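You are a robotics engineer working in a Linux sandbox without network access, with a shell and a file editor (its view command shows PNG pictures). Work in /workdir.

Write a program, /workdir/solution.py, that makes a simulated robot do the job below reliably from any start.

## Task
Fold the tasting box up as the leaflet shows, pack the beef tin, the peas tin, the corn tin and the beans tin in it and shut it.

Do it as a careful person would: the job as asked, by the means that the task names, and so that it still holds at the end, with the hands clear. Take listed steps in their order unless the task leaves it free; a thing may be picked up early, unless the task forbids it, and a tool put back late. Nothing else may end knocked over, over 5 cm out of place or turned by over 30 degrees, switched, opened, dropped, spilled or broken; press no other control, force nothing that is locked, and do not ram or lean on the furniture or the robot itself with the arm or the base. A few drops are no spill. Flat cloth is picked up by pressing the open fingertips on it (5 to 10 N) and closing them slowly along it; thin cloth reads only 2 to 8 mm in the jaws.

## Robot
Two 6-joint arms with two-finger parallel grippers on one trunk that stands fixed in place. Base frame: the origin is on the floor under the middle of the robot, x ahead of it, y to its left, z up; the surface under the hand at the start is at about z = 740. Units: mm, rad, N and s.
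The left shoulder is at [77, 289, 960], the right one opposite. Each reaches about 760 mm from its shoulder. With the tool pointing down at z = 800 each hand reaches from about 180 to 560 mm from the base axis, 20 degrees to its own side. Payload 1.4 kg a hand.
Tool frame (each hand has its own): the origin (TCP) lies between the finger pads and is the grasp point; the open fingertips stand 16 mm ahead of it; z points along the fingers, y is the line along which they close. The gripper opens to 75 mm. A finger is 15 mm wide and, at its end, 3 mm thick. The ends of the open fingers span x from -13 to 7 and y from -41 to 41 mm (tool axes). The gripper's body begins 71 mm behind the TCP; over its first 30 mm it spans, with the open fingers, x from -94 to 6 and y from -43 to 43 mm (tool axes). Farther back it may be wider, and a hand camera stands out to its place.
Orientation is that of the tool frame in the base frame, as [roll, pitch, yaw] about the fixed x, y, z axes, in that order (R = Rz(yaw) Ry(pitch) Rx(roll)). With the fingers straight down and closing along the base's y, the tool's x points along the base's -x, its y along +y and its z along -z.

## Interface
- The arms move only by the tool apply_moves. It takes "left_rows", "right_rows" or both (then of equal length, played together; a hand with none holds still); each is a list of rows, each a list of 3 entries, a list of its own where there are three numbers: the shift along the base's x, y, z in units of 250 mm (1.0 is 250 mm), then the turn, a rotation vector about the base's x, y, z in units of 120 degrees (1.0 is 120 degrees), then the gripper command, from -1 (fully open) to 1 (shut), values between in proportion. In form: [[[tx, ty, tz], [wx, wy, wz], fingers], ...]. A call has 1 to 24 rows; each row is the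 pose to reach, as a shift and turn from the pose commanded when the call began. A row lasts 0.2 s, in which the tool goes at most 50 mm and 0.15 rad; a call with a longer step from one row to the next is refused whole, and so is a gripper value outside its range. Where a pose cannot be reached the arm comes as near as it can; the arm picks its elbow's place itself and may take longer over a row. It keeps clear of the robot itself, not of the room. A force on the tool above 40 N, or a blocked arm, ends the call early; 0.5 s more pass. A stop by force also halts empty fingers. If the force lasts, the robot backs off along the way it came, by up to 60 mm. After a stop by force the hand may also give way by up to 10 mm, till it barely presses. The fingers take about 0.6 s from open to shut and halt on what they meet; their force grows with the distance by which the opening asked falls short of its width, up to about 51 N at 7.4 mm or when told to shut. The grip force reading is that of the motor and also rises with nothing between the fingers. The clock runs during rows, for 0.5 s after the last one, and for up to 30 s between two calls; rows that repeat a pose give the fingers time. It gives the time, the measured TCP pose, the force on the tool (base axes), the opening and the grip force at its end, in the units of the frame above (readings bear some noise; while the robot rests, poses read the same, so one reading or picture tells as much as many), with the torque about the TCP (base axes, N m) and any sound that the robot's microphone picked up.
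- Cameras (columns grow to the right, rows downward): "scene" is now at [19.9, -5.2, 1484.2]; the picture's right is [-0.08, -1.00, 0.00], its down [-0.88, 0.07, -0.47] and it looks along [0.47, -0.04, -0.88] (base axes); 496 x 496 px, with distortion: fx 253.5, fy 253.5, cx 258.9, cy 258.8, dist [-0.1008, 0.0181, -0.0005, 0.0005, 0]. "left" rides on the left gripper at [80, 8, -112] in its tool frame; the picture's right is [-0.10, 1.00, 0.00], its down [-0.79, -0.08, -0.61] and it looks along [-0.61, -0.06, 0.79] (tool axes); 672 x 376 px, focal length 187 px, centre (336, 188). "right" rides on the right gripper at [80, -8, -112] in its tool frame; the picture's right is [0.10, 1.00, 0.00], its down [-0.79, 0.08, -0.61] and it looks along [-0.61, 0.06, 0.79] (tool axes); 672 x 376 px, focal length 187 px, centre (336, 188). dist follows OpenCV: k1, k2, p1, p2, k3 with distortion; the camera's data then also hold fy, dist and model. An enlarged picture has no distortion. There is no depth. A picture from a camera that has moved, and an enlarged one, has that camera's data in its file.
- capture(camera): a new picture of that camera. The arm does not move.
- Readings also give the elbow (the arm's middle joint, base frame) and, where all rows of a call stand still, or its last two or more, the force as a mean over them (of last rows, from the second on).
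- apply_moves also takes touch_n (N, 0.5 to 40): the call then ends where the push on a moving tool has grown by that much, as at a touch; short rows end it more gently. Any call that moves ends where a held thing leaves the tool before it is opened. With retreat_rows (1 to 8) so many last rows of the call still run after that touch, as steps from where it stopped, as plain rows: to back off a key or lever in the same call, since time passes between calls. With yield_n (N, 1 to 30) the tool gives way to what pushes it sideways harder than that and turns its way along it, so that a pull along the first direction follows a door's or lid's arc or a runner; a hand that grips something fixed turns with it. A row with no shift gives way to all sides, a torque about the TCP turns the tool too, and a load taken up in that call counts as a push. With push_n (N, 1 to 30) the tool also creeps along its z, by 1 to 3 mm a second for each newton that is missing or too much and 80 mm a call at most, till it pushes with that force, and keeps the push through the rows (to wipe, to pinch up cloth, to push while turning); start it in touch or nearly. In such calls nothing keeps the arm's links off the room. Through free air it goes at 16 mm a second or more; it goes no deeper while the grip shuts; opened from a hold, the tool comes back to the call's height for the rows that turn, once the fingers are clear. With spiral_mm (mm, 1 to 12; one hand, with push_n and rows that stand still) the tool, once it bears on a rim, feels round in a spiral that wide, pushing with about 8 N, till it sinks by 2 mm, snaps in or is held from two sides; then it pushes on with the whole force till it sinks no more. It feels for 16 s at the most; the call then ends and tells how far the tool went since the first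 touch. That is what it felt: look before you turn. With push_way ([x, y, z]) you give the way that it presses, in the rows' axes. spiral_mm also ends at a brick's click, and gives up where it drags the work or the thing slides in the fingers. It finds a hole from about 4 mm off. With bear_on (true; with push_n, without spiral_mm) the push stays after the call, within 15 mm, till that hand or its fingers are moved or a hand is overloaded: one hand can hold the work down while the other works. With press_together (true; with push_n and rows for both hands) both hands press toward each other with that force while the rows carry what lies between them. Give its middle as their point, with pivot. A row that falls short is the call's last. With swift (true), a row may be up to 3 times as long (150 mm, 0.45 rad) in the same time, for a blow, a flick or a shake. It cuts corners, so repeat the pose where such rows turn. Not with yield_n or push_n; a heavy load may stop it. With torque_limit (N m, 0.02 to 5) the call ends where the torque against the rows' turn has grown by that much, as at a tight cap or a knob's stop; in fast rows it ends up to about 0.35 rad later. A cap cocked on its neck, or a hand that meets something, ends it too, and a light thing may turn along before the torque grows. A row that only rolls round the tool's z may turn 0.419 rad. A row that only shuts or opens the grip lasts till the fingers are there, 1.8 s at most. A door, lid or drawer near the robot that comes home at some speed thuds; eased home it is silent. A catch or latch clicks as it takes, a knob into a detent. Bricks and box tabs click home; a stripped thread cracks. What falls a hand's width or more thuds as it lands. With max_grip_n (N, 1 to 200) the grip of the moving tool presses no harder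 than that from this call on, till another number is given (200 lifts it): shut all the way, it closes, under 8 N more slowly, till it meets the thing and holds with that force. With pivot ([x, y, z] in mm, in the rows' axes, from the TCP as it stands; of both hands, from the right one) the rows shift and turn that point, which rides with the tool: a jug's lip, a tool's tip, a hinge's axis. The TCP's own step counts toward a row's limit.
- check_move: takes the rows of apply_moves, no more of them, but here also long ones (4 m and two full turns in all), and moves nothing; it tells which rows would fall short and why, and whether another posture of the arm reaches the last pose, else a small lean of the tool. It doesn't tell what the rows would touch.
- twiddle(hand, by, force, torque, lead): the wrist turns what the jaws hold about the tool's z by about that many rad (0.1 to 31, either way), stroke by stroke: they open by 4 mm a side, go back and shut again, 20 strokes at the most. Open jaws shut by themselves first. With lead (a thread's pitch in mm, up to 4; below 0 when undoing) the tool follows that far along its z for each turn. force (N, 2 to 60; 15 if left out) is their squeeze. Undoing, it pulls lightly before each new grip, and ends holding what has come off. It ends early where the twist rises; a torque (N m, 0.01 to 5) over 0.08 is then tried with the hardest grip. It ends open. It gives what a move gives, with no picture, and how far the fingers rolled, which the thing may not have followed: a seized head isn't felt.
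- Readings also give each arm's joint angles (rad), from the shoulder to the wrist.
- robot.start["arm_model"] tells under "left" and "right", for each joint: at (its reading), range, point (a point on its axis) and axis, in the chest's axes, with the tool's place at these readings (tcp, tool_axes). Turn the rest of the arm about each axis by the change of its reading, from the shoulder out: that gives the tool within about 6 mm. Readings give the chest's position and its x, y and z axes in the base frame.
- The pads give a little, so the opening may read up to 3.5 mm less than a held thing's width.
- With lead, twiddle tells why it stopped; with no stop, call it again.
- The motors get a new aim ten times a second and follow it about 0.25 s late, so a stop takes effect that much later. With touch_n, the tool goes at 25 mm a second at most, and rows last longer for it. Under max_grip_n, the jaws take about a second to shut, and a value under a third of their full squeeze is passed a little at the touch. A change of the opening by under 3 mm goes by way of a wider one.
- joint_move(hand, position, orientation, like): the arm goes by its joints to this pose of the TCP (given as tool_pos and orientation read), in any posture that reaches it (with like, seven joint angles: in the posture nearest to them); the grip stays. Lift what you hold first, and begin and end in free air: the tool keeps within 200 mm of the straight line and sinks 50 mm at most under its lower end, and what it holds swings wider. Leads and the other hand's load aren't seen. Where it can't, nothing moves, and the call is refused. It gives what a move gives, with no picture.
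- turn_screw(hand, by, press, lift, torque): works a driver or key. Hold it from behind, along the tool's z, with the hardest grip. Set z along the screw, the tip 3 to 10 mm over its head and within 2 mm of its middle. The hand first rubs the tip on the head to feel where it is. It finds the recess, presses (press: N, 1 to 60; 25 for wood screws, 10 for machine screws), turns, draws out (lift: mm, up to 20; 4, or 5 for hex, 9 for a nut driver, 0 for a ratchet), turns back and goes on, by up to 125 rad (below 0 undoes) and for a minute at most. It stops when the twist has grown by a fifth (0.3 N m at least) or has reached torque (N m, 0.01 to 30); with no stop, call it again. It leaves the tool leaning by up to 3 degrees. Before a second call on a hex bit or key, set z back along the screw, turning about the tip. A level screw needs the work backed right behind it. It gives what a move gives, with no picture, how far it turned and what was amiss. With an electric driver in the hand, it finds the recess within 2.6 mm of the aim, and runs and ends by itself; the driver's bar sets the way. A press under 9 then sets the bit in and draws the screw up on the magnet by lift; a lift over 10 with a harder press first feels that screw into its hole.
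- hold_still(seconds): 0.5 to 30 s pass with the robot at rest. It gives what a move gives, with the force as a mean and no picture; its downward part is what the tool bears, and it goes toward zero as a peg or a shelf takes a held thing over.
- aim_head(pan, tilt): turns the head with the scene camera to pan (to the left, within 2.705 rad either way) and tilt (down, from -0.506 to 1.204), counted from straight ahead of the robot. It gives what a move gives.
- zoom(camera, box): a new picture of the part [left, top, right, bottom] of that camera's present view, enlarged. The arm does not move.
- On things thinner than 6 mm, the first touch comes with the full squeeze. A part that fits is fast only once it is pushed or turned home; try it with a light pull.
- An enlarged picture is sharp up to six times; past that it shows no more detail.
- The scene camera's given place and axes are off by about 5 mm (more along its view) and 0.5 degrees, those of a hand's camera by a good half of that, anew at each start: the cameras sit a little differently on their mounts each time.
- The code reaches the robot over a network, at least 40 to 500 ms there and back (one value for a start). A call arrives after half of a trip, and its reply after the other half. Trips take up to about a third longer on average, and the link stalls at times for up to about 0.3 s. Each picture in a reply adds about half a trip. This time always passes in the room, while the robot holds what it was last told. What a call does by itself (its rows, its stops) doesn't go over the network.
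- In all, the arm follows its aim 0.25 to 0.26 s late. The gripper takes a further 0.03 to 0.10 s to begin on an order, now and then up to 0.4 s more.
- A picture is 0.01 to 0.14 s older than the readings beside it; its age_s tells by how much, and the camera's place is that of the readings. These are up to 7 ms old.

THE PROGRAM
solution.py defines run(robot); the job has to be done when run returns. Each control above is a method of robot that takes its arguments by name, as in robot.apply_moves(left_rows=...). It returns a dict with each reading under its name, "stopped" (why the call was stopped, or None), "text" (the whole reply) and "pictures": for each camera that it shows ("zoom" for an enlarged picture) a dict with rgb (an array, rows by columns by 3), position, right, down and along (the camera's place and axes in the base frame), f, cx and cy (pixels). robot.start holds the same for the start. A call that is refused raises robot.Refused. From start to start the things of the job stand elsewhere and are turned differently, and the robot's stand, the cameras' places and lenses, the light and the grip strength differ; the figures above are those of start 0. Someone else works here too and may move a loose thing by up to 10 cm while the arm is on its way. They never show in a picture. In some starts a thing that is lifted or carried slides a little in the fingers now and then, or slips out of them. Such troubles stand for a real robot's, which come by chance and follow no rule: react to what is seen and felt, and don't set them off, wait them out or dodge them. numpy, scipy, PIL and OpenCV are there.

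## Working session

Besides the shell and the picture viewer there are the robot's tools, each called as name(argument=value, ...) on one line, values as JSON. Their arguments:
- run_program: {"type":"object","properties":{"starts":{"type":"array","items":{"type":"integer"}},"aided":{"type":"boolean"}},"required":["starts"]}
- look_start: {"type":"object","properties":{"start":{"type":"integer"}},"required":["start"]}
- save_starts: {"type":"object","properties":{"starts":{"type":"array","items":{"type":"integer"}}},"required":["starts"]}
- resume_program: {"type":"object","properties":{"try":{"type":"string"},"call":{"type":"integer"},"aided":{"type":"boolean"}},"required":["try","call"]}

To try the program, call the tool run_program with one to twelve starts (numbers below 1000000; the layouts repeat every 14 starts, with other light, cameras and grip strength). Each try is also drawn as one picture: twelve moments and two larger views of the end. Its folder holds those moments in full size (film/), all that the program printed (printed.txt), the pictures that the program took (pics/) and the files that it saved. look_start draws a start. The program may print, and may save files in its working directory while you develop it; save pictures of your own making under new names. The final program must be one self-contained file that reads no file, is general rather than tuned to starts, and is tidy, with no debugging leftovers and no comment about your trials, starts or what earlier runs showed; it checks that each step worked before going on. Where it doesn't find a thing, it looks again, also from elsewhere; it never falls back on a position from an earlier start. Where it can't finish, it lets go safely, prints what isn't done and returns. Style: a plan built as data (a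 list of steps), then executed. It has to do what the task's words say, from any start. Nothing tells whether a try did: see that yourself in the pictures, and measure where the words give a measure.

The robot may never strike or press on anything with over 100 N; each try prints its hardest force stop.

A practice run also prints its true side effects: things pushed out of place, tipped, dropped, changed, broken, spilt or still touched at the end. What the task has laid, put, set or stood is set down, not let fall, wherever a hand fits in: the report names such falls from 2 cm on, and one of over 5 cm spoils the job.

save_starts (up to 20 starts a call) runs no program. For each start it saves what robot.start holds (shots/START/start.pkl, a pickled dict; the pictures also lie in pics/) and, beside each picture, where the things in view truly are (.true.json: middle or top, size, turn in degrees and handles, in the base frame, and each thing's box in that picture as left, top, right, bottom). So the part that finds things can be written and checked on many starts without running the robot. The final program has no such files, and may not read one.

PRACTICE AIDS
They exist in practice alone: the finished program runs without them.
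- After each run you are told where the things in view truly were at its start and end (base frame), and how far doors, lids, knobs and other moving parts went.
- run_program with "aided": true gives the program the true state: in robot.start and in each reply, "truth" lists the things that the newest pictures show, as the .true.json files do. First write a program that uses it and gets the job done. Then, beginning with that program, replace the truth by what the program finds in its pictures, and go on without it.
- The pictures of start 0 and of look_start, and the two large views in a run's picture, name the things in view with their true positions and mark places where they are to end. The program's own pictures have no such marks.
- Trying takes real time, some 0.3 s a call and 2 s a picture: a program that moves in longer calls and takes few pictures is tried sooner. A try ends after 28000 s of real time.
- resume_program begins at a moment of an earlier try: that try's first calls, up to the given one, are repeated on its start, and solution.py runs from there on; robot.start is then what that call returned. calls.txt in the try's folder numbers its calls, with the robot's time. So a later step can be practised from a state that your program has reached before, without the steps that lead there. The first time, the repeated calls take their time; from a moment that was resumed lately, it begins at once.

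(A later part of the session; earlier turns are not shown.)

run_program(starts=[10,0,9,3], aided=true)

```text
start 10: the program ran to its end; ended at 287 s after 301 calls; force stops 0; side effects: none; picture: runs/061_start10/film.png
truly, at the start (base frame, mm): tasting box middle [403.0, 40.0, 741.0], turned -86.0 degrees; beef tin middle [214.0, 257.0, 750.0], turned 88.0 degrees; tasting box inside top [405.0, 40.0, 743.0], turned -86.0 degrees; peas tin middle [488.0, 292.0, 750.0], turned 14.0 degrees; corn tin middle [229.0, -272.0, 750.0], turned -59.0 degrees; beans tin middle [345.0, -193.0, 750.0], turned -159.0 degrees; tasting box right front ear middle [311.0, -77.0, 741.0], turned to -0.0 degrees (shut 90.0, open 0.0); tasting box right side middle [410.0, -70.0, 741.0], turned to 0.0 degrees (shut 90.0, open 0.0); tasting box left front ear middle [296.0, 143.0, 741.0], turned to -0.0 degrees (shut 90.0, open 0.0); tasting box right back ear middle [507.0, -63.0, 741.0], turned to 0.0 degrees (shut 90.0, open 0.0); tasting box left side middle [396.0, 150.0, 741.0], turned to 0.0 degrees (shut 90.0, open 0.0); tasting box front wall middle [306.0, 33.0, 741.0], turned to -0.0 degrees (shut 90.0, open 0.0); tasting box wall top middle [279.0, 31.0, 741.0], turned to -0.0 degrees (shut 90.0, open 0.0); tasting box inner wall middle [252.0, 30.0, 741.0], turned to 0.0 degrees (shut 90.0, open 0.0); tasting box back wall middle [501.0, 46.0, 741.0], turned to -0.0 degrees (shut 90.0, open 0.0); tasting box left back ear middle [493.0, 156.0, 741.0], turned to 0.0 degrees (shut 90.0, open 0.0)
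truly, at the end (base frame, mm): tasting box middle [404.0, 11.0, 741.0], turned -84.0 degrees; beef tin middle [332.0, 237.0, 750.0], turned 91.0 degrees; tasting box inside top [406.0, 11.0, 743.0], turned -84.0 degrees; peas tin middle [488.0, 292.0, 750.0], turned 14.0 degrees; corn tin middle [335.0, -352.0, 750.0], turned -80.0 degrees; beans tin middle [337.0, -241.0, 750.0], turned -169.0 degrees; cup bracket middle [509.0, -605.0, 744.0], turned -90.0 degrees; catch beaker middle [566.0, -490.0, 779.0], turned -90.0 degrees; tasting box left front ear middle [294.0, 110.0, 742.0], turned to 0.0 degrees (shut 90.0, open 0.0); tasting box right front ear middle [315.0, -93.0, 764.0], turned to -8.9 degrees (shut 90.0, open 0.0); tasting box left side middle [394.0, 120.0, 742.0], turned to 0.1 degrees (shut 90.0, open 0.0); tasting box right side middle [413.0, -79.0, 765.0], turned to 82.8 degrees (shut 90.0, open 0.0); tasting box left back ear middle [490.0, 130.0, 742.0], turned to 0.1 degrees (shut 90.0, open 0.0)
truly, parts that move: tasting box right front ear turns from 90 (shut) to 0 (open) degrees: -0 at the start, -26.7 to -0 on the way, -8.9 at the end; tasting box right side turns from 90 (shut) to 0 (open) degrees: 0 at the start, 0 to 146.1 on the way, 82.8 at the end; tasting box left front ear turns from 90 (shut) to 0 (open) degrees: -0 at the start, -0 to -0 on the way, 0 at the end; tasting box right back ear turns from 90 (shut) to 0 (open) degrees: 0 at the start, -26.6 to 0.1 on the way, -8.9 at the end; tasting box left side turns from 90 (shut) to 0 (open) degrees: 0 at the start, 0 to 0.1 on the way, 0.1 at the end; tasting box front wall turns from 90 (shut) to 0 (open) degrees: -0 at the start, -0 to -0 on the way, 0 at the end; tasting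 box wall top turns from 90 (shut) to 0 (open) degrees: -0 at the start, -0 to -0 on the way, -0 at the end; tasting box inner wall turns from 90 (shut) to 0 (open) degrees: 0 at the start, 0 to 0 on the way, -0 at the end
fold up the left side: the beans tin has been moved
fold up the left side: the beans tin has been moved
Not done: fold up the left side; fold in the right front ear; fold in the right back ear; fold in the left front ear; fold in the left back ear; raise the front wall; roll the inner wall down into its slots; fold the lid's right wing; fold the lid's left wing; raise the back wall; fold the tuck flap; pack the beef tin; pack the peas tin; pack the corn tin; pack the beans tin; shut the lid

start 0: the program ran to its end; ended at 627 s after 534 calls; force stops 0; side effects: none; picture: runs/061_start0/film.png
truly, at the start (base frame, mm): tasting box middle [467.0, -88.0, 741.0], turned -124.0 degrees; beef tin middle [390.0, 220.0, 750.0], turned 71.0 degrees; tasting box inside top [469.0, -89.0, 743.0], turned -124.0 degrees; peas tin middle [533.0, 219.0, 750.0], turned 160.0 degrees; corn tin middle [274.0, -228.0, 750.0], turned -139.0 degrees; beans tin middle [407.0, -279.0, 750.0], turned -158.0 degrees; tasting box right front ear middle [323.0, -124.0, 741.0], turned to -0.0 degrees (shut 90.0, open 0.0); tasting box right side middle [406.0, -180.0, 741.0], turned to 0.0 degrees (shut 90.0, open 0.0); tasting box inner wall middle [342.0, -4.0, 741.0], turned to 0.0 degrees (shut 90.0, open 0.0); tasting box front wall middle [386.0, -34.0, 741.0], turned to -0.0 degrees (shut 90.0, open 0.0); tasting box wall top middle [364.0, -19.0, 741.0], turned to -0.0 degrees (shut 90.0, open 0.0); tasting box left front ear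 middle [445.0, 59.0, 741.0], turned to -0.0 degrees (shut 90.0, open 0.0); tasting box right back ear middle [487.0, -234.0, 741.0], turned to 0.0 degrees (shut 90.0, open 0.0); tasting box back wall middle [549.0, -143.0, 741.0], turned to -0.0 degrees (shut 90.0, open 0.0); tasting box left side middle [529.0, 3.0, 741.0], turned to 0.0 degrees (shut 90.0, open 0.0); tasting box right lid wing middle [573.0, -279.0, 741.0], turned to 0.0 degrees (shut 90.0, open 0.0)
truly, at the end (base frame, mm): tasting box middle [401.0, -33.0, 741.0], turned -123.0 degrees; beef tin middle [390.0, 220.0, 750.0], turned 71.0 degrees; tasting box inside top [402.0, -34.0, 743.0], turned -123.0 degrees; peas tin middle [480.0, 331.0, 750.0], turned 168.0 degrees; corn tin middle [308.0, -344.0, 750.0], turned -169.0 degrees; beans tin middle [407.0, -279.0, 750.0], turned -158.0 degrees; tasting box right back ear middle [423.0, -178.0, 742.0], turned to 0.2 degrees (shut 90.0, open 0.0); tasting box right side middle [341.0, -125.0, 742.0], turned to 0.2 degrees (shut 90.0, open 0.0); tasting box left front ear middle [377.0, 114.0, 742.0], turned to 0.0 degrees (shut 90.0, open 0.0); tasting box right lid wing middle [509.0, -222.0, 742.0], turned to 0.1 degrees (shut 90.0, open 0.0); tasting box right front ear middle [257.0, -71.0, 742.0], turned to 0.1 degrees (shut 90.0, open 0.0); tasting box inner wall middle [274.0, 49.0, 742.0], turned to -0.0 degrees (shut 90.0, open 0.0); cup bracket middle [559.0, -655.0, 744.0], turned -90.0 degrees; catch beaker middle [616.0, -540.0, 779.0], turned -90.0 degrees; tasting box wall top middle [296.0, 35.0, 742.0], turned to -0.0 degrees (shut 90.0, open 0.0)
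truly, parts that move: tasting box right front ear turns from 90 (shut) to 0 (open) degrees: -0 at the start, -0 to 0.2 on the way, 0.1 at the end; tasting box right side turns from 90 (shut) to 0 (open) degrees: 0 at the start, 0 to 0.2 on the way, 0.2 at the end; tasting box inner wall turns from 90 (shut) to 0 (open) degrees: 0 at the start, 0 to 0 on the way, -0 at the end; tasting box front wall turns from 90 (shut) to 0 (open) degrees: -0 at the start, -0 to -0 on the way, 0 at the end; tasting box wall top turns from 90 (shut) to 0 (open) degrees: -0 at the start, -0 to -0 on the way, -0 at the end; tasting box left front ear turns from 90 (shut) to 0 (open) degrees: -0 at the start, -0 to -0 on the way, 0 at the end; tasting box right back ear turns from 90 (shut) to 0 (open) degrees: 0 at the start, 0 to 0.2 on the way, 0.2 at the end; tasting box back wall turns from 90 (shut) to 0 (open) degrees: -0 at the start, -0 to -0 on the way, 0 at the end
fold up the right side: the box and the tins will not stay where they are slid
fold up the right side: the box and the tins will not stay where they are slid
Not done: fold up the right side; fold up the left side; fold in the right front ear; fold in the right back ear; fold in the left front ear; fold in the left back ear; raise the front wall; roll the inner wall down into its slots; fold the lid's right wing; fold the lid's left wing; raise the back wall; fold the tuck flap; pack the beef tin; pack the peas tin; pack the corn tin; pack the beans tin; shut the lid

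start 9: the program ran to its end; ended at 612 s after 546 calls; force stops 0; side effects: none; picture: runs/061_start9/film.png
truly, at the start (base frame, mm): tasting box middle [453.0, 103.0, 741.0], turned -79.0 degrees; beef tin middle [384.0, 313.0, 750.0], turned 84.0 degrees; tasting box inside top [455.0, 103.0, 743.0], turned -79.0 degrees; peas tin middle [579.0, 364.0, 750.0], turned 95.0 degrees; corn tin middle [381.0, -211.0, 750.0], turned 140.0 degrees; beans tin middle [677.0, -217.0, 750.0], turned -61.0 degrees; tasting box right front ear middle [375.0, -23.0, 741.0], turned to -0.0 degrees (shut 90.0, open 0.0); tasting box inner wall middle [305.0, 75.0, 741.0], turned to -0.0 degrees (shut 90.0, open 0.0); tasting box wall top middle [331.0, 80.0, 741.0], turned to -0.0 degrees (shut 90.0, open 0.0); tasting box left front ear middle [335.0, 193.0, 741.0], turned to -0.0 degrees (shut 90.0, open 0.0); tasting box front wall middle [357.0, 85.0, 741.0], turned to -0.0 degrees (shut 90.0, open 0.0); tasting box left side middle [433.0, 211.0, 741.0], turned to 0.0 degrees (shut 90.0, open 0.0); tasting box right side middle [473.0, -5.0, 741.0], turned to 0.0 degrees (shut 90.0, open 0.0); tasting box left back ear middle [529.0, 229.0, 741.0], turned to 0.0 degrees (shut 90.0, open 0.0); tasting box back wall middle [549.0, 121.0, 741.0], turned to -0.0 degrees (shut 90.0, open 0.0); tasting box right back ear middle [569.0, 13.0, 741.0], turned to 0.0 degrees (shut 90.0, open 0.0)
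truly, at the end (base frame, mm): tasting box middle [493.0, 24.0, 741.0], turned -73.0 degrees; beef tin middle [384.0, 313.0, 750.0], turned 84.0 degrees; tasting box inside top [494.0, 24.0, 743.0], turned -73.0 degrees; peas tin middle [463.0, 394.0, 750.0], turned 102.0 degrees; corn tin middle [381.0, -211.0, 750.0], turned 140.0 degrees; beans tin middle [481.0, -257.0, 750.0], turned -64.0 degrees; tasting box left front ear middle [365.0, 100.0, 742.0], turned to 0.0 degrees (shut 90.0, open 0.0); tasting box right front ear middle [429.0, -111.0, 742.0], turned to 0.0 degrees (shut 90.0, open 0.0); tasting box left side middle [460.0, 129.0, 742.0], turned to 0.2 degrees (shut 90.0, open 0.0)
truly, parts that move: tasting box right front ear turns from 90 (shut) to 0 (open) degrees: -0 at the start, -0 to -0 on the way, 0 at the end; tasting box inner wall turns from 90 (shut) to 0 (open) degrees: -0 at the start, -0 to -0 on the way, -0 at the end; tasting box wall top turns from 90 (shut) to 0 (open) degrees: -0 at the start, -0 to -0 on the way, -0 at the end; tasting box left front ear turns from 90 (shut) to 0 (open) degrees: -0 at the start, -0 to -0 on the way, 0 at the end; tasting box front wall turns from 90 (shut) to 0 (open) degrees: -0 at the start, -0 to -0 on the way, 0 at the end; tasting box left side turns from 90 (shut) to 0 (open) degrees: 0 at the start, 0 to 0.2 on the way, 0.2 at the end; tasting box right side turns from 90 (shut) to 0 (open) degrees: 0 at the start, 0 to 0.2 on the way, 0.2 at the end; tasting box left back ear turns from 90 (shut) to 0 (open) degrees: 0 at the start, 0 to 0.2 on the way, 0.2 at the end
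fold up the right side: the box and the tins will not stay where they are slid
fold up the right side: the box and the tins will not stay where they are slid
Not done: fold up the right side; fold up the left side; fold in the right front ear; fold in the right back ear; fold in the left front ear; fold in the left back ear; raise the front wall; roll the inner wall down into its slots; fold the lid's right wing; fold the lid's left wing; raise the back wall; fold the tuck flap; pack the beef tin; pack the peas tin; pack the corn tin; pack the beans tin; shut the lid

start 3: the program ran to its end; ended at 497 s after 354 calls; force stops 0; side effects: none; picture: runs/061_start3/film.png
truly, at the start (base frame, mm): tasting box middle [362.0, 69.0, 741.0], turned -96.0 degrees; beef tin middle [397.0, 423.0, 750.0], turned -14.0 degrees; tasting box inside top [364.0, 69.0, 743.0], turned -96.0 degrees; peas tin middle [481.0, 334.0, 750.0], turned -24.0 degrees; corn tin middle [393.0, -199.0, 750.0], turned 69.0 degrees; beans tin middle [522.0, -176.0, 750.0], turned -7.0 degrees; tasting box right front ear middle [252.0, -30.0, 741.0], turned to -0.0 degrees (shut 90.0, open 0.0); tasting box right side middle [351.0, -41.0, 741.0], turned to 0.0 degrees (shut 90.0, open 0.0); tasting box front wall middle [265.0, 79.0, 741.0], turned to -0.0 degrees (shut 90.0, open 0.0); tasting box wall top middle [238.0, 81.0, 741.0], turned to -0.0 degrees (shut 90.0, open 0.0); tasting box inner wall middle [212.0, 84.0, 741.0], turned to -0.0 degrees (shut 90.0, open 0.0); tasting box left front ear middle [274.0, 188.0, 741.0], turned to -0.0 degrees (shut 90.0, open 0.0); tasting box left side middle [374.0, 178.0, 741.0], turned to 0.0 degrees (shut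 90.0, open 0.0); tasting box right back ear middle [448.0, -50.0, 741.0], turned to 0.0 degrees (shut 90.0, open 0.0); tasting box left back ear middle [470.0, 168.0, 741.0], turned to 0.0 degrees (shut 90.0, open 0.0); tasting box back wall middle [460.0, 59.0, 741.0], turned to -0.0 degrees (shut 90.0, open 0.0)
truly, at the end (base frame, mm): tasting box middle [383.0, 28.0, 741.0], turned -93.0 degrees; beef tin middle [397.0, 423.0, 750.0], turned -14.0 degrees; tasting box inside top [385.0, 28.0, 743.0], turned -93.0 degrees; peas tin middle [481.0, 334.0, 750.0], turned -24.0 degrees; corn tin middle [395.0, -221.0, 750.0], turned 64.0 degrees; beans tin middle [505.0, -234.0, 750.0], turned -14.0 degrees; cup bracket middle [559.0, -555.0, 744.0], turned -90.0 degrees; tasting box left front ear middle [288.0, 143.0, 742.0], turned to 0.0 degrees (shut 90.0, open 0.0); catch beaker middle [616.0, -440.0, 779.0], turned -90.0 degrees; tasting box left side middle [388.0, 138.0, 742.0], turned to 0.2 degrees (shut 90.0, open 0.0); tasting box right front ear middle [278.0, -77.0, 742.0], turned to 0.0 degrees (shut 90.0, open 0.0); tasting box right side middle [378.0, -82.0, 742.0], turned to 0.0 degrees (shut 90.0, open 0.0); tasting box right back ear middle [475.0, -86.0, 742.0], turned to 0.2 degrees (shut 90.0, open 0.0); tasting box left back ear middle [485.0, 134.0, 742.0], turned to 0.2 degrees (shut 90.0, open 0.0); tasting box inner wall middle [232.0, 35.0, 742.0], turned to -0.0 degrees (shut 90.0, open 0.0)
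truly, parts that move: tasting box right front ear turns from 90 (shut) to 0 (open) degrees: -0 at the start, -0 to -0 on the way, 0 at the end; tasting box right side turns from 90 (shut) to 0 (open) degrees: 0 at the start, 0 to 11.8 on the way, 0 at the end; tasting box front wall turns from 90 (shut) to 0 (open) degrees: -0 at the start, -0 to -0 on the way, 0 at the end; tasting box wall top turns from 90 (shut) to 0 (open) degrees: -0 at the start, -0 to -0 on the way, -0 at the end; tasting box inner wall turns from 90 (shut) to 0 (open) degrees: -0 at the start, -0 to -0 on the way, -0 at the end; tasting box left front ear turns from 90 (shut) to 0 (open) degrees: -0 at the start, -0 to -0 on the way, 0 at the end; tasting box left side turns from 90 (shut) to 0 (open) degrees: 0 at the start, 0 to 0.2 on the way, 0.2 at the end; tasting box right back ear turns from 90 (shut) to 0 (open) degrees: 0 at the start, 0 to 0.2 on the way, 0.2 at the end
fold up the right side: the right side keeps slipping off the finger
fold up the right side: the right side keeps slipping off the finger
Not done: fold up the right side; fold up the left side; fold in the right front ear; fold in the right back ear; fold in the left front ear; fold in the left back ear; raise the front wall; roll the inner wall down into its slots; fold the lid's right wing; fold the lid's left wing; raise the back wall; fold the tuck flap; pack the beef tin; pack the peas tin; pack the corn tin; pack the beans tin; shut the lid
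```

```bash
cd /workdir; head -30 /tmp/top.log | cut -c1-110; for s in 10 0 9 3; do tail -2 runs/061_start$s/log.txt | cut -c1-220; grep CAL runs/061_start$s/log.txt; done; grep -v "take_beari\|park" runs/061_start0/log.txt | cut -c1-330 | sed -n 5,62p
```

```text
21:24:41
%Cpu(s):  4.9 us,  2.4 sy,  0.0 ni, 92.7 id,  0.0 wa,  0.0 hi,  0.0 si,  0.0 st 
    1 root      10 -10   63132  12404   9344 S   4.9   0.3   0:22.36 process_a+
    2 root      20   0       0      0      0 S   0.0   0.0   0:00.01 kthreadd
    3 root      20   0       0      0      0 S   0.0   0.0   0:00.00 pool_work+
    4 root       0 -20       0      0      0 I   0.0   0.0   0:00.00 kworker/R+
    5 root       0 -20       0      0      0 I   0.0   0.0   0:00.00 kworker/R+
    6 root       0 -20       0      0      0 I   0.0   0.0   0:00.00 kworker/R+
    7 root       0 -20       0      0      0 I   0.0   0.0   0:00.00 kworker/R+
21:25:12
%Cpu(s):  0.0 us,  2.4 sy,  0.0 ni, 97.6 id,  0.0 wa,  0.0 hi,  0.0 si,  0.0 st 
 5300 agent     20   0    8484   5580   3324 R   4.9   0.1   0:00.01 top
    1 root      10 -10   62240  11648   9344 S   0.0   0.3   0:22.36 process_a+
    2 root      20   0       0      0      0 S   0.0   0.0   0:00.01 kthreadd
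    3 root      20   0       0      0      0 S   0.0   0.0   0:00.00 pool_work+
    4 root       0 -20       0      0      0 I   0.0   0.0   0:00.00 kworker/R+
    5 root       0 -20       0      0      0 I   0.0   0.0   0:00.00 kworker/R+
    6 root       0 -20       0      0      0 I   0.0   0.0   0:00.00 kworker/R+
21:25:42
%Cpu(s):  2.2 us,  4.4 sy,  0.0 ni, 93.3 id,  0.0 wa,  0.0 hi,  0.0 si,  0.0 st 
    1 root      10 -10   67020  15144   9344 S   0.0   0.4   0:22.58 process_a+
    2 root      20   0       0      0      0 S   0.0   0.0   0:00.01 kthreadd
    3 root      20   0       0      0      0 S   0.0   0.0   0:00.00 pool_work+
    4 root       0 -20       0      0      0 I   0.0   0.0   0:00.00 kworker/R+
    5 root       0 -20       0      0      0 I   0.0   0.0   0:00.00 kworker/R+
    6 root       0 -20       0      0      0 I   0.0   0.0   0:00.00 kworker/R+
    7 root       0 -20       0      0      0 I   0.0   0.0   0:00.00 kworker/R+
21:26:12
%Cpu(s):  4.5 us,  4.5 sy,  0.0 ni, 90.9 id,  0.0 wa,  0.0 hi,  0.0 si,  0.0 st 
  538 root      20   0   41096  24700   5544 S   4.6   0.6   1:31.11 python3.13
spent {'apply_moves': 393, 'joint_move': 20, 'aim_head': 2, 'capture': 64, 'zoom': 36, 'check_move': 6} cpu 46
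END call 301, 643 s real {'LFE': 0, 'LS': 0, 'RFE': -9, 'LBE': 0, 'RS': 83, 'WT': 0, 'IW': 0, 'FW': 0, 'BW': 0, 'LW': 0, 'LID': 0, 'RBE': -9, 'TK': 0, 'RW': 0}
CAL used 15 blank d [-3.2,2.9,0.2] l off[0.1,0.4,0.3,0.5,1.8,0.2] mount[-1.5,0.6,0.4] r off[1.0,0.5,-0.5,0.6,1.6,1.9] mount[2.3,1.5,-2.7] 19s
spent {'apply_moves': 649, 'joint_move': 37, 'aim_head': 2, 'capture': 77, 'zoom': 49, 'check_move': 3} cpu 62
END call 534, 1026 s real {'RS': 0, 'RBE': 0, 'RFE': 0, 'RW': 0, 'LFE': 0, 'IW': 0, 'WT': 0, 'FW': 0, 'LS': 0, 'LBE': 0, 'BW': 0, 'LW': 0, 'LID': 0, 'TK': 0}
CAL used 14 blank d [12.4,11.6,1.7] l off[-1.0,0.3,0.3,-1.5,1.9,0.7] mount[-1.4,1.9,1.6] r off[1.4,-0.3,0.3,-4.4,-0.4,-0.6] mount[-0.5,-1.3,-1.7] 37s
spent {'apply_moves': 658, 'joint_move': 35, 'aim_head': 3, 'capture': 77, 'zoom': 47, 'check_move': 4} cpu 65
END call 546, 1014 s real {'LFE': 0, 'LS': 0, 'LBE': 0, 'IW': 0, 'WT': 0, 'FW': 0, 'BW': 0, 'RS': 0, 'RFE': 0, 'LW': 0, 'RBE': 0, 'LID': 0, 'RW': 0, 'TK': 0}
CAL used 14 blank d [9.5,-6.9,-1.4] l off[0.3,0.0,0.4,-3.7,-1.8,-1.4] mount[-1.6,2.1,0.2] r off[-1.4,0.6,0.1,-1.2,-0.7,0.6] mount[-3.6,1.7,1.2] 39s
spent {'apply_moves': 498, 'joint_move': 43, 'aim_head': 3, 'capture': 91, 'zoom': 44, 'check_move': 4} cpu 64
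END call 354, 912 s real {'LFE': 0, 'LS': 0, 'LBE': 0, 'IW': 0, 'WT': 0, 'FW': 0, 'RFE': 0, 'RS': 0, 'BW': 0, 'LW': 0, 'LID': 0, 'RBE': 0, 'RW': 0, 'TK': 0}
CAL used 15 blank d [0.9,-16.2,-3.1] l off[2.4,-0.2,0.8,-4.0,-1.4,-0.1] mount[0.8,0.3,1.4] r off[-3.9,0.8,1.1,3.3,-1.5,0.3] mount[-1.9,0.8,2.9] 46s
=== fold up the right side (call 112, 288 s real, 139 s robot)
[113] TIN beef scene [397,230,69] d[7.0,9.5,0.0,-2.0]
[113] TIN peas scene [541,231,-16] d[8.0,12.0,0.0,4.0]
[114] TIN corn scene [291,-220,43] d[17.0,7.5,0.0,2.0]
[116] tin_pictur:854 l p[-205,-309,152] e[-1,-2,2] F[1,-3,-1] o0 |
[120] TIN beans left none
[123] move_tin_a:986 l p[-293,-112,64] e[-1,1,4] F[0,0,1] o0 |
[124] TIN peas left [540,234,-20] d[7.0,14.5,0.0,0.0]
[126] slide:905 l p[-294,-114,36] e[0,1,4] F[0,0,1] o0 |
[128] slide:905 l p[-293,-115,32] e[1,1,3] F[0,0,2] o0 |
[130] slide:906 l p[-293,-116,21] e[1,0,3] F[0,0,2] o0 |
TEXT time: 164.2 / left_tool_pos: [529.9, 221.3, 765.1] / left_orientation: [-3.105, 0.188, 2.983] / left_force: [-2.4, 0.8, 1.2] / left_mean force: [-0.98, 0.22, 1.4] / left_torque: [-0.02, 0.05, 0.0] / left_opening: 0.0 / left_gripper_force: 39.4 / left_joint angles: [0.154, 0.993, 0.0, 1.204, 0.756, 1.534, -0.005] / left_elbo
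[132] slide:907 l p[-293,-116,6] e[1,-1,-12] F[1,-2,1] o0 |
TEXT time: 167.0 / left_tool_pos: [530.6, 221.0, 755.0] / left_orientation: [-3.105, 0.188, 2.983] / left_force: [3.6, -1.8, 9.5] / left_mean force: [0.25, -0.31, 4.45] / left_torque: [0.05, 0.05, -0.04] / left_opening: 0.0 / left_gripper_force: 39.2 / left_joint angles: [0.154, 1.012, 0.0, 1.21, 0.731, 1.534, -0.005] / left_elb
[134] slide:907 l p[-293,-115,-4] e[0,1,-10] F[0,4,10] o0 |
TEXT time: 169.8 / left_tool_pos: [530.7, 221.0, 755.5] / left_orientation: [-3.105, 0.19, 2.983] / left_force: [1.4, 0.1, 5.3] / left_mean force: [2.06, -0.53, 6.31] / left_torque: [0.02, 0.02, -0.07] / left_opening: 0.0 / left_gripper_force: 39.0 / left_joint angles: [0.154, 1.012, 0.0, 1.21, 0.731, 1.534, -0.005] / left_elbow
[136] slide:907 l p[-293,-115,-4] e[0,0,1] F[-1,1,5] o0 |
[138] slide:912 l p[-323,-156,-5] e[0,37,-1] F[1,10,7] o0 |
[140] slide:912 l p[-332,-195,-4] e[-9,35,-1] F[0,9,5] o0 |
[142] slide:912 l p[-330,-197,-5] e[-16,31,-1] F[-4,9,5] o0 |
[144] slide:912 l p[-328,-196,-4] e[-21,29,0] F[-5,7,6] o0 |
[146] slide:912 l p[-327,-195,-4] e[-25,27,-1] F[-6,7,6] o0 |
[148] slide:918 l p[-321,-196,50] e[-3,2,-6] F[0,0,-1] o0 |
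[152] TIN beef scene [398,229,72] d[7.5,9.0,0.0,1.0]
[152] TIN peas scene [483,342,-10] d[3.0,11.2,0.0,1.5]
[155] move_tin_a:986 r p[223,-85,61] e[0,-2,1] F[0,0,0] o0 |
[156] TIN corn right [291,-220,43] d[16.8,7.5,0.0,2.0]
[158] slide:905 r p[223,-85,33] e[0,-1,1] F[0,-1,1] o0 |
[160] slide:906 r p[222,-84,22] e[-1,0,1] F[1,-1,1] o0 |
[162] slide:907 r p[222,-84,18] e[-1,0,-3] F[-2,1,2] o0 |
[164] slide:912 r p[299,6,17] e[-2,-8,-1] F[-1,-3,5] o0 |
[166] slide:912 r p[302,12,17] e[-2,-9,0] F[0,-3,6] o0 |
[168] slide:918 r p[299,16,70] e[-4,2,-8] F[0,0,-1] o0 |
[172] TIN corn scene [328,-336,13] d[20.2,7.8,0.0,2.0]
[172] TIN beans scene [425,-269,24] d[18.0,9.8,0.0,2.0]
[174] slide_box:1006 r p[22,-5,77] e[2,0,4] F[-1,0,0] o60 |
[176] slide:905 r p[20,-5,16] e[0,0,1] F[0,-1,1] o60 |
[178] slide:906 r p[21,-4,6] e[1,1,2] F[0,0,2] o60 |
[180] slide:907 r p[21,-4,2] e[1,1,-2] F[0,-1,7] o60 |
[182] slide:912 r p[-6,-88,4] e[-5,12,2] F[-3,4,8] o60 | box[421,-47,-34]
[184] slide:912 r p[-4,-98,4] e[-7,15,2] F[-2,4,8] o59 | box[414,-44,-33]
[186] slide:918 r p[-11,-97,56] e[-8,4,-6] F[-1,0,-1] o60 |
[190] SEE [425.8,-33.5,-31.8] d[12.8,9.5,1.2] mis0.6  2s
[192] slide_box:1006 r p[23,-7,77] e[3,-2,4] F[0,0,2] o60 |
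[194] slide:905 r p[21,-7,17] e[1,-2,2] F[1,0,1] o60 |
[196] slide:905 r p[21,-5,15] e[1,-1,2] F[4,-2,1] o60 |
[198] slide:906 r p[20,-5,4] e[1,-1,2] F[0,-1,2] o60 |
[200] slide:907 r p[20,-5,2] e[1,-1,0] F[4,-2,7] o60 |
[202] slide:912 r p[2,-19,4] e[-3,13,2] F[3,2,9] o60 | box[411,-41,-33]
[204] slide:912 r p[2,-30,5] e[-6,16,3] F[-2,6,7] o59 | box[404,-36,-33]
[206] slide:918 r p[-2,-29,56] e[-5,4,-6] F[0,0,-2] o60 |
[210] SEE [415.5,-25.8,-31.8] d[12.5,10.2,1.2] mis0.6  2s
[212] slide_box:1006 r p[21,-6,75] e[1,-1,2] F[0,0,2] o60 |
[214] slide:905 r p[21,-5,16] e[1,0,1] F[0,0,1] o60 |
[216] slide:906 r p[20,-5,6] e[0,0,2] F[0,0,2] o60 |
[218] slide:907 r p[20,-5,2] e[0,0,-2] F[4,-2,9] o60 |
[220] slide:912 r p[3,-14,3] e[-2,6,1] F[1,2,8] o60 |
[222] slide:912 r p[3,-15,4] e[-5,11,2] F[-2,5,9] o60 |
```

```bash
cd /workdir; grep -v "take_beari\|park\|TEXT" runs/061_start10/log.txt | cut -c1-130 | sed -n 6,200p | grep -v "slide:905\|fold_flap:1065" | head -90; echo; grep -v "take_beari\|park\|TEXT" runs/061_start3/log.txt | cut -c1-130 | grep -A28 -m1 hold_down
```

```text
[112] TIN beef scene [211,259,88] d[-3.0,2.0,0.0,0.0]
[112] TIN peas scene [484,296,18] d[-3.5,3.5,0.0,4.0]
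[113] TIN corn scene [229,-270,122] d[0.2,2.0,0.0,1.0]
[113] TIN beans scene [344,-190,23] d[-0.5,3.5,0.0,1.5]
[116] move_tin_a:986 r p[230,-74,63] e[2,-2,3] F[0,-1,1] o0 |
[117] TIN beans right [345,-188,20] d[0.0,4.8,0.0,-1.0]
[123] slide:906 r p[228,-73,20] e[2,0,2] F[0,0,2] o0 |
[125] slide:907 r p[227,-72,19] e[1,0,0] F[0,0,7] o0 |
[127] slide:912 r p[272,-83,19] e[-6,-2,0] F[-4,3,7] o0 |
[129] slide:912 r p[278,-82,19] e[-7,-3,0] F[-2,-2,4] o0 |
[131] slide:918 r p[275,-78,74] e[-4,4,-5] F[0,0,-1] o0 |
[135] TIN corn scene [229,-270,122] d[0.2,1.8,0.0,1.0]
[135] TIN beans scene [338,-238,11] d[0.5,3.5,0.0,0.0]
[138] move_tin_a:986 l p[-231,-176,62] e[-2,-3,2] F[-2,-2,0] o0 |
[139] TIN beef left [208,259,88] d[-6.5,2.0,0.0,0.5]
[145] slide:906 l p[-230,-177,22] e[-2,-1,1] F[-1,0,2] o0 |
[147] slide:907 l p[-231,-177,22] e[-3,-2,1] F[0,1,5] o0 |
[149] slide:912 l p[-210,-91,17] e[-7,-34,-4] F[-1,-3,10] o0 |
[151] slide:912 l p[-196,-34,16] e[0,-12,-5] F[1,-2,8] o0 |
[153] slide:912 l p[-196,-36,17] e[6,8,-5] F[2,4,10] o0 |
[155] slide:912 l p[-203,-59,17] e[6,6,-4] F[1,3,6] o0 |
[157] slide:918 l p[-200,-53,73] e[4,7,-9] F[0,0,-1] o0 |
[161] TIN beef scene [330,240,92] d[-2.5,2.5,0.0,1.0]
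[161] TIN peas scene [484,296,18] d[-4.2,3.5,0.0,4.0]
[164] move_tin_a:986 r p[302,-194,62] e[2,0,2] F[1,-1,1] o0 |
[165] TIN corn right [226,-270,122] d[-3.5,1.5,0.0,1.0]
[171] slide:906 r p[300,-199,23] e[2,-2,4] F[1,1,6] o0 |
[173] slide:907 r p[300,-199,23] e[2,-2,4] F[2,1,5] o0 |
[175] slide:912 r p[374,-128,20] e[-13,-28,-4] F[-2,-2,9] o0 |
[177] slide:912 r p[392,-82,19] e[-9,-10,-4] F[-3,-4,7] o0 |
[179] slide:912 r p[391,-83,19] e[-4,7,-5] F[1,4,12] o0 |
[181] slide:912 r p[388,-97,19] e[-3,10,-4] F[0,3,7] o0 |
[183] slide:918 r p[388,-92,75] e[0,7,-8] F[1,0,0] o0 |
[187] TIN corn scene [336,-348,102] d[0.8,3.5,0.0,2.5]
[187] TIN beans scene [338,-237,9] d[0.5,3.8,0.0,-2.0]
[189] slide_box:1006 l p[-21,-6,76] e[-1,-1,3] F[0,0,2] o61 |
[195] slide:906 l p[-20,-5,4] e[-1,0,2] F[0,0,2] o61 |
[197] slide:907 l p[-20,-5,0] e[0,0,-1] F[-2,-1,7] o60 |
[199] slide:912 l p[13,-7,1] e[-10,-1,0] F[-6,-1,6] o60 | box[404,18,5]
[201] slide:912 l p[22,-7,0] e[-11,-2,0] F[-6,-2,8] o60 | box[405,11,6]
[203] slide:918 l p[27,-2,53] e[2,5,-7] F[0,0,-1] o60 |
[207] SEE [402.2,14.8,6.0] d[-2.8,3.8,0.0] mis0.6  1s
[209] hold_down:1019 l p[-31,-15,62] e[-1,0,2] F[0,0,2] o0 |
[211] hold_down:1020 l p[-32,-16,16] e[-2,-1,1] F[0,0,1] o0 |
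[213] hold_down:1021 l p[-32,-19,-1] e[-2,-4,-16] F[-5,0,16] o0 |
[214] SEE [402.2,15.5,6.2] d[-2.8,4.5,0.2] mis0.6  2s
[216] fold_flap:1048 r p[130,0,22] e[2,0,1] F[0,0,2] o38 |
[218] caught_edg:1040 r p[127,0,6] e[3,0,1] F[1,-1,4] o38 |
[220] caught_edg:1041 r p[107,-3,1] e[56,-3,-3] F[21,-2,7] o39 |
[222] caught_edg:1043 r p[107,-2,5] e[55,-2,-12] F[18,2,-3] o39 | RS=2
[224] caught_edg:1043 r p[107,-2,12] e[55,-2,-12] F[17,2,-2] o39 | RS=10
[226] caught_edg:1043 r p[105,-2,19] e[53,-2,-10] F[13,5,-2] o39 | RS=20
[228] caught_edg:1043 r p[103,-1,26] e[51,-1,-10] F[14,1,0] o39 | RS=29
[230] caught_edg:1043 r p[55,-2,43] e[3,-2,1] F[0,0,-2] o38 | RS=8
[232] fold_flap:1055 r p[126,2,50] e[0,2,3] F[-1,4,-1] o38 |
[234] SEE [402.8,14.5,6.2] d[-2.2,3.5,0.2] mis0.6 RS=1/8 2s
[236] caught_edg:1040 r p[127,-1,7] e[2,-1,2] F[0,0,1] o38 |
[238] caught_edg:1041 r p[105,-3,1] e[54,-3,-3] F[21,-3,6] o40 |
[240] caught_edg:1043 r p[105,-2,9] e[53,-2,-9] F[17,2,0] o40 | RS=15
[242] caught_edg:1043 r p[103,-2,15] e[51,-2,-8] F[17,2,1] o39 | RS=23
[244] caught_edg:1043 r p[100,-1,21] e[49,-1,-8] F[14,4,1] o39 | RS=32
[246] caught_edg:1043 r p[94,-1,29] e[43,-1,-6] F[11,1,4] o39 | RS=46
[248] caught_edg:1043 r p[72,-2,37] e[20,-2,-5] F[3,4,-6] o39 | RS=80
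[250] fold_flap:1062 r p[69,-2,37] e[20,-2,-5] F[4,3,-5] o39 | RS=85
[252] fold_flap:1062 r p[54,-3,37] e[15,-3,3] F[3,2,1] o29 | RS=119
[254] fold_flap:1062 r p[49,-3,31] e[10,-3,7] F[4,-3,4] o20 | RS=135
[256] fold_flap:1069 r p[48,-3,30] e[9,-3,8] F[3,1,8] o20 | RFE=-3 RS=136 RBE=-3
[258] fold_flap:1069 r p[47,-3,29] e[7,-3,9] F[4,-3,8] o20 | RFE=-8 RS=139 RBE=-8
[260] fold_flap:1069 r p[47,-3,28] e[6,-3,11] F[3,0,9] o20 | RFE=-12 RS=140 RBE=-12
[262] fold_flap:1069 r p[46,-3,26] e[4,-3,12] F[3,0,12] o20 | RFE=-16 RS=142 RBE=-16
[264] fold_flap:1069 r p[45,-3,26] e[3,-3,13] F[6,-3,12] o20 | RFE=-21 RS=144 RBE=-21
[266] fold_flap:1069 r p[45,-3,25] e[2,-3,14] F[3,0,13] o20 | RFE=-26 RS=146 RBE=-26
[268] fold_flap:1071 r p[101,4,85] e[-1,4,1] F[0,0,-2] o20 | RFE=-9 RS=83 RBE=-9
[270] withdraw:1490 r p[110,1,105] e[-1,1,2] F[-1,2,-3] o20 |
[272] withdraw:1490 l p[-37,-11,90] e[5,8,-13] F[1,0,-1] o0 |
[277] SEE [402.0,13.5,6.1] d[-2.0,2.5,0.1] mis0.5 RS=85/83 RFE=-10/-9 RBE=-10/-9 4s
=== fold up the left side (call 277, 540 s real, 259 s robot)
[278] TIN beef scene [330,240,92] d[-2.5,2.5,0.0,1.0]
[278] TIN peas scene [484,296,18] d[-4.2,3.5,0.0,4.0]
[278] TIN beans scene [649,474,92] d[312.0,714.5,0.0,81.0]
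[279] TIN corn scene [336,-348,103] d[0.8,3.5,0.0,3.0]
[282] move_tin_a:986 l p[-428,292,62] e[3,-3,2] F[1,-3,1] o0 |
[283] TIN beans left none
!! fold up the left side: the beans tin has been moved
[285] withdraw:1490 l p[-427,285,100] e[1,5,-1] F[-1,5,-2] o0 |
[289] SEE [401.5,14.2,6.1] d[-2.5,3.2,0.1] mis0.5 LS=-11/0 LFE=5/0 LBE=4/0 4s
[290] TIN beef scene [330,240,92] d[-2.5,2.5,0.0,1.0]
[290] TIN peas scene [484,296,18] d[-4.2,3.5,0.0,4.0]
[290] TIN beans scene [650,474,90] d[312.5,714.5,0.0,78.5]
[291] TIN corn scene [336,-348,103] d[0.8,3.5,0.0,3.0]

[184] hold_down:1019 l p[-33,-15,61] e[-3,0,1] F[1,0,2] o0 |
[186] hold_down:1020 l p[-32,-15,16] e[-2,0,1] F[0,-1,2] o0 |
[188] hold_down:1021 l p[-31,-18,-2] e[-1,-3,-17] F[-5,-2,14] o0 |
[189] SEE [385.2,18.0,-5.1] d[-0.8,-16.0,-3.1] mis0.8  2s
[191] fold_flap:1048 r p[130,0,22] e[2,0,1] F[0,0,1] o38 |
[193] caught_edg:1040 r p[127,0,5] e[3,0,0] F[0,-1,1] o38 |
[195] caught_edg:1041 r p[107,-1,-1] e[55,-1,-6] F[20,2,7] o40 |
[197] caught_edg:1043 r p[106,0,4] e[54,0,-13] F[17,5,-4] o40 | RS=4
[199] caught_edg:1043 r p[62,-1,23] e[11,-1,0] F[1,1,-2] o38 | RS=0
[201] fold_flap:1055 r p[125,2,51] e[-1,2,4] F[-2,3,-2] o38 |
[203] SEE [385.0,16.2,-5.2] d[-1.0,-16.8,-3.2] mis0.9 RS=-11/0 3s
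[205] caught_edg:1040 r p[126,-1,7] e[1,-1,2] F[1,0,2] o38 |
[207] caught_edg:1041 r p[106,-2,-1] e[54,-2,-5] F[20,2,7] o40 |
[209] caught_edg:1043 r p[106,-1,5] e[54,-1,-13] F[16,3,-4] o40 | RS=4
[211] caught_edg:1043 r p[105,-1,11] e[53,-1,-13] F[16,3,-3] o39 | RS=12
[213] caught_edg:1043 r p[55,-1,32] e[3,-1,2] F[0,1,-2] o38 | RS=0
[215] fold_flap:1055 r p[126,2,50] e[0,2,3] F[-1,2,-1] o38 |
[217] SEE [385.0,15.8,-5.2] d[0.0,-16.2,-3.2] mis0.8 RS=-11/0 3s
[219] caught_edg:1040 r p[126,0,7] e[1,0,2] F[0,-1,1] o38 | box[385,32,-2]
[221] caught_edg:1041 r p[106,-2,-1] e[54,-2,-6] F[20,1,8] o40 |
[223] caught_edg:1043 r p[106,-1,5] e[54,-1,-13] F[16,3,-3] o40 | RS=4
[225] caught_edg:1043 r p[105,-1,10] e[53,-1,-13] F[15,3,-2] o40 | RS=11
[227] caught_edg:1043 r p[55,-1,31] e[4,-1,2] F[0,1,-2] o38 | RS=0
[229] fold_flap:1055 r p[125,3,51] e[0,3,4] F[-2,3,-2] o38 |
[231] SEE [384.5,15.8,-5.3] d[-0.5,-16.2,-3.3] mis0.9 RS=-10/0 3s
[233] caught_edg:1040 r p[126,-1,6] e[1,-1,1] F[0,0,1] o38 |
[235] caught_edg:1041 r p[106,-2,-1] e[54,-2,-6] F[20,2,7] o40 |
[237] caught_edg:1043 r p[106,0,5] e[54,0,-12] F[17,5,-4] o40 | RS=4
[239] caught_edg:1043 r p[64,-2,22] e[12,-2,-1] F[-1,0,-1] o38 | RS=0
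```

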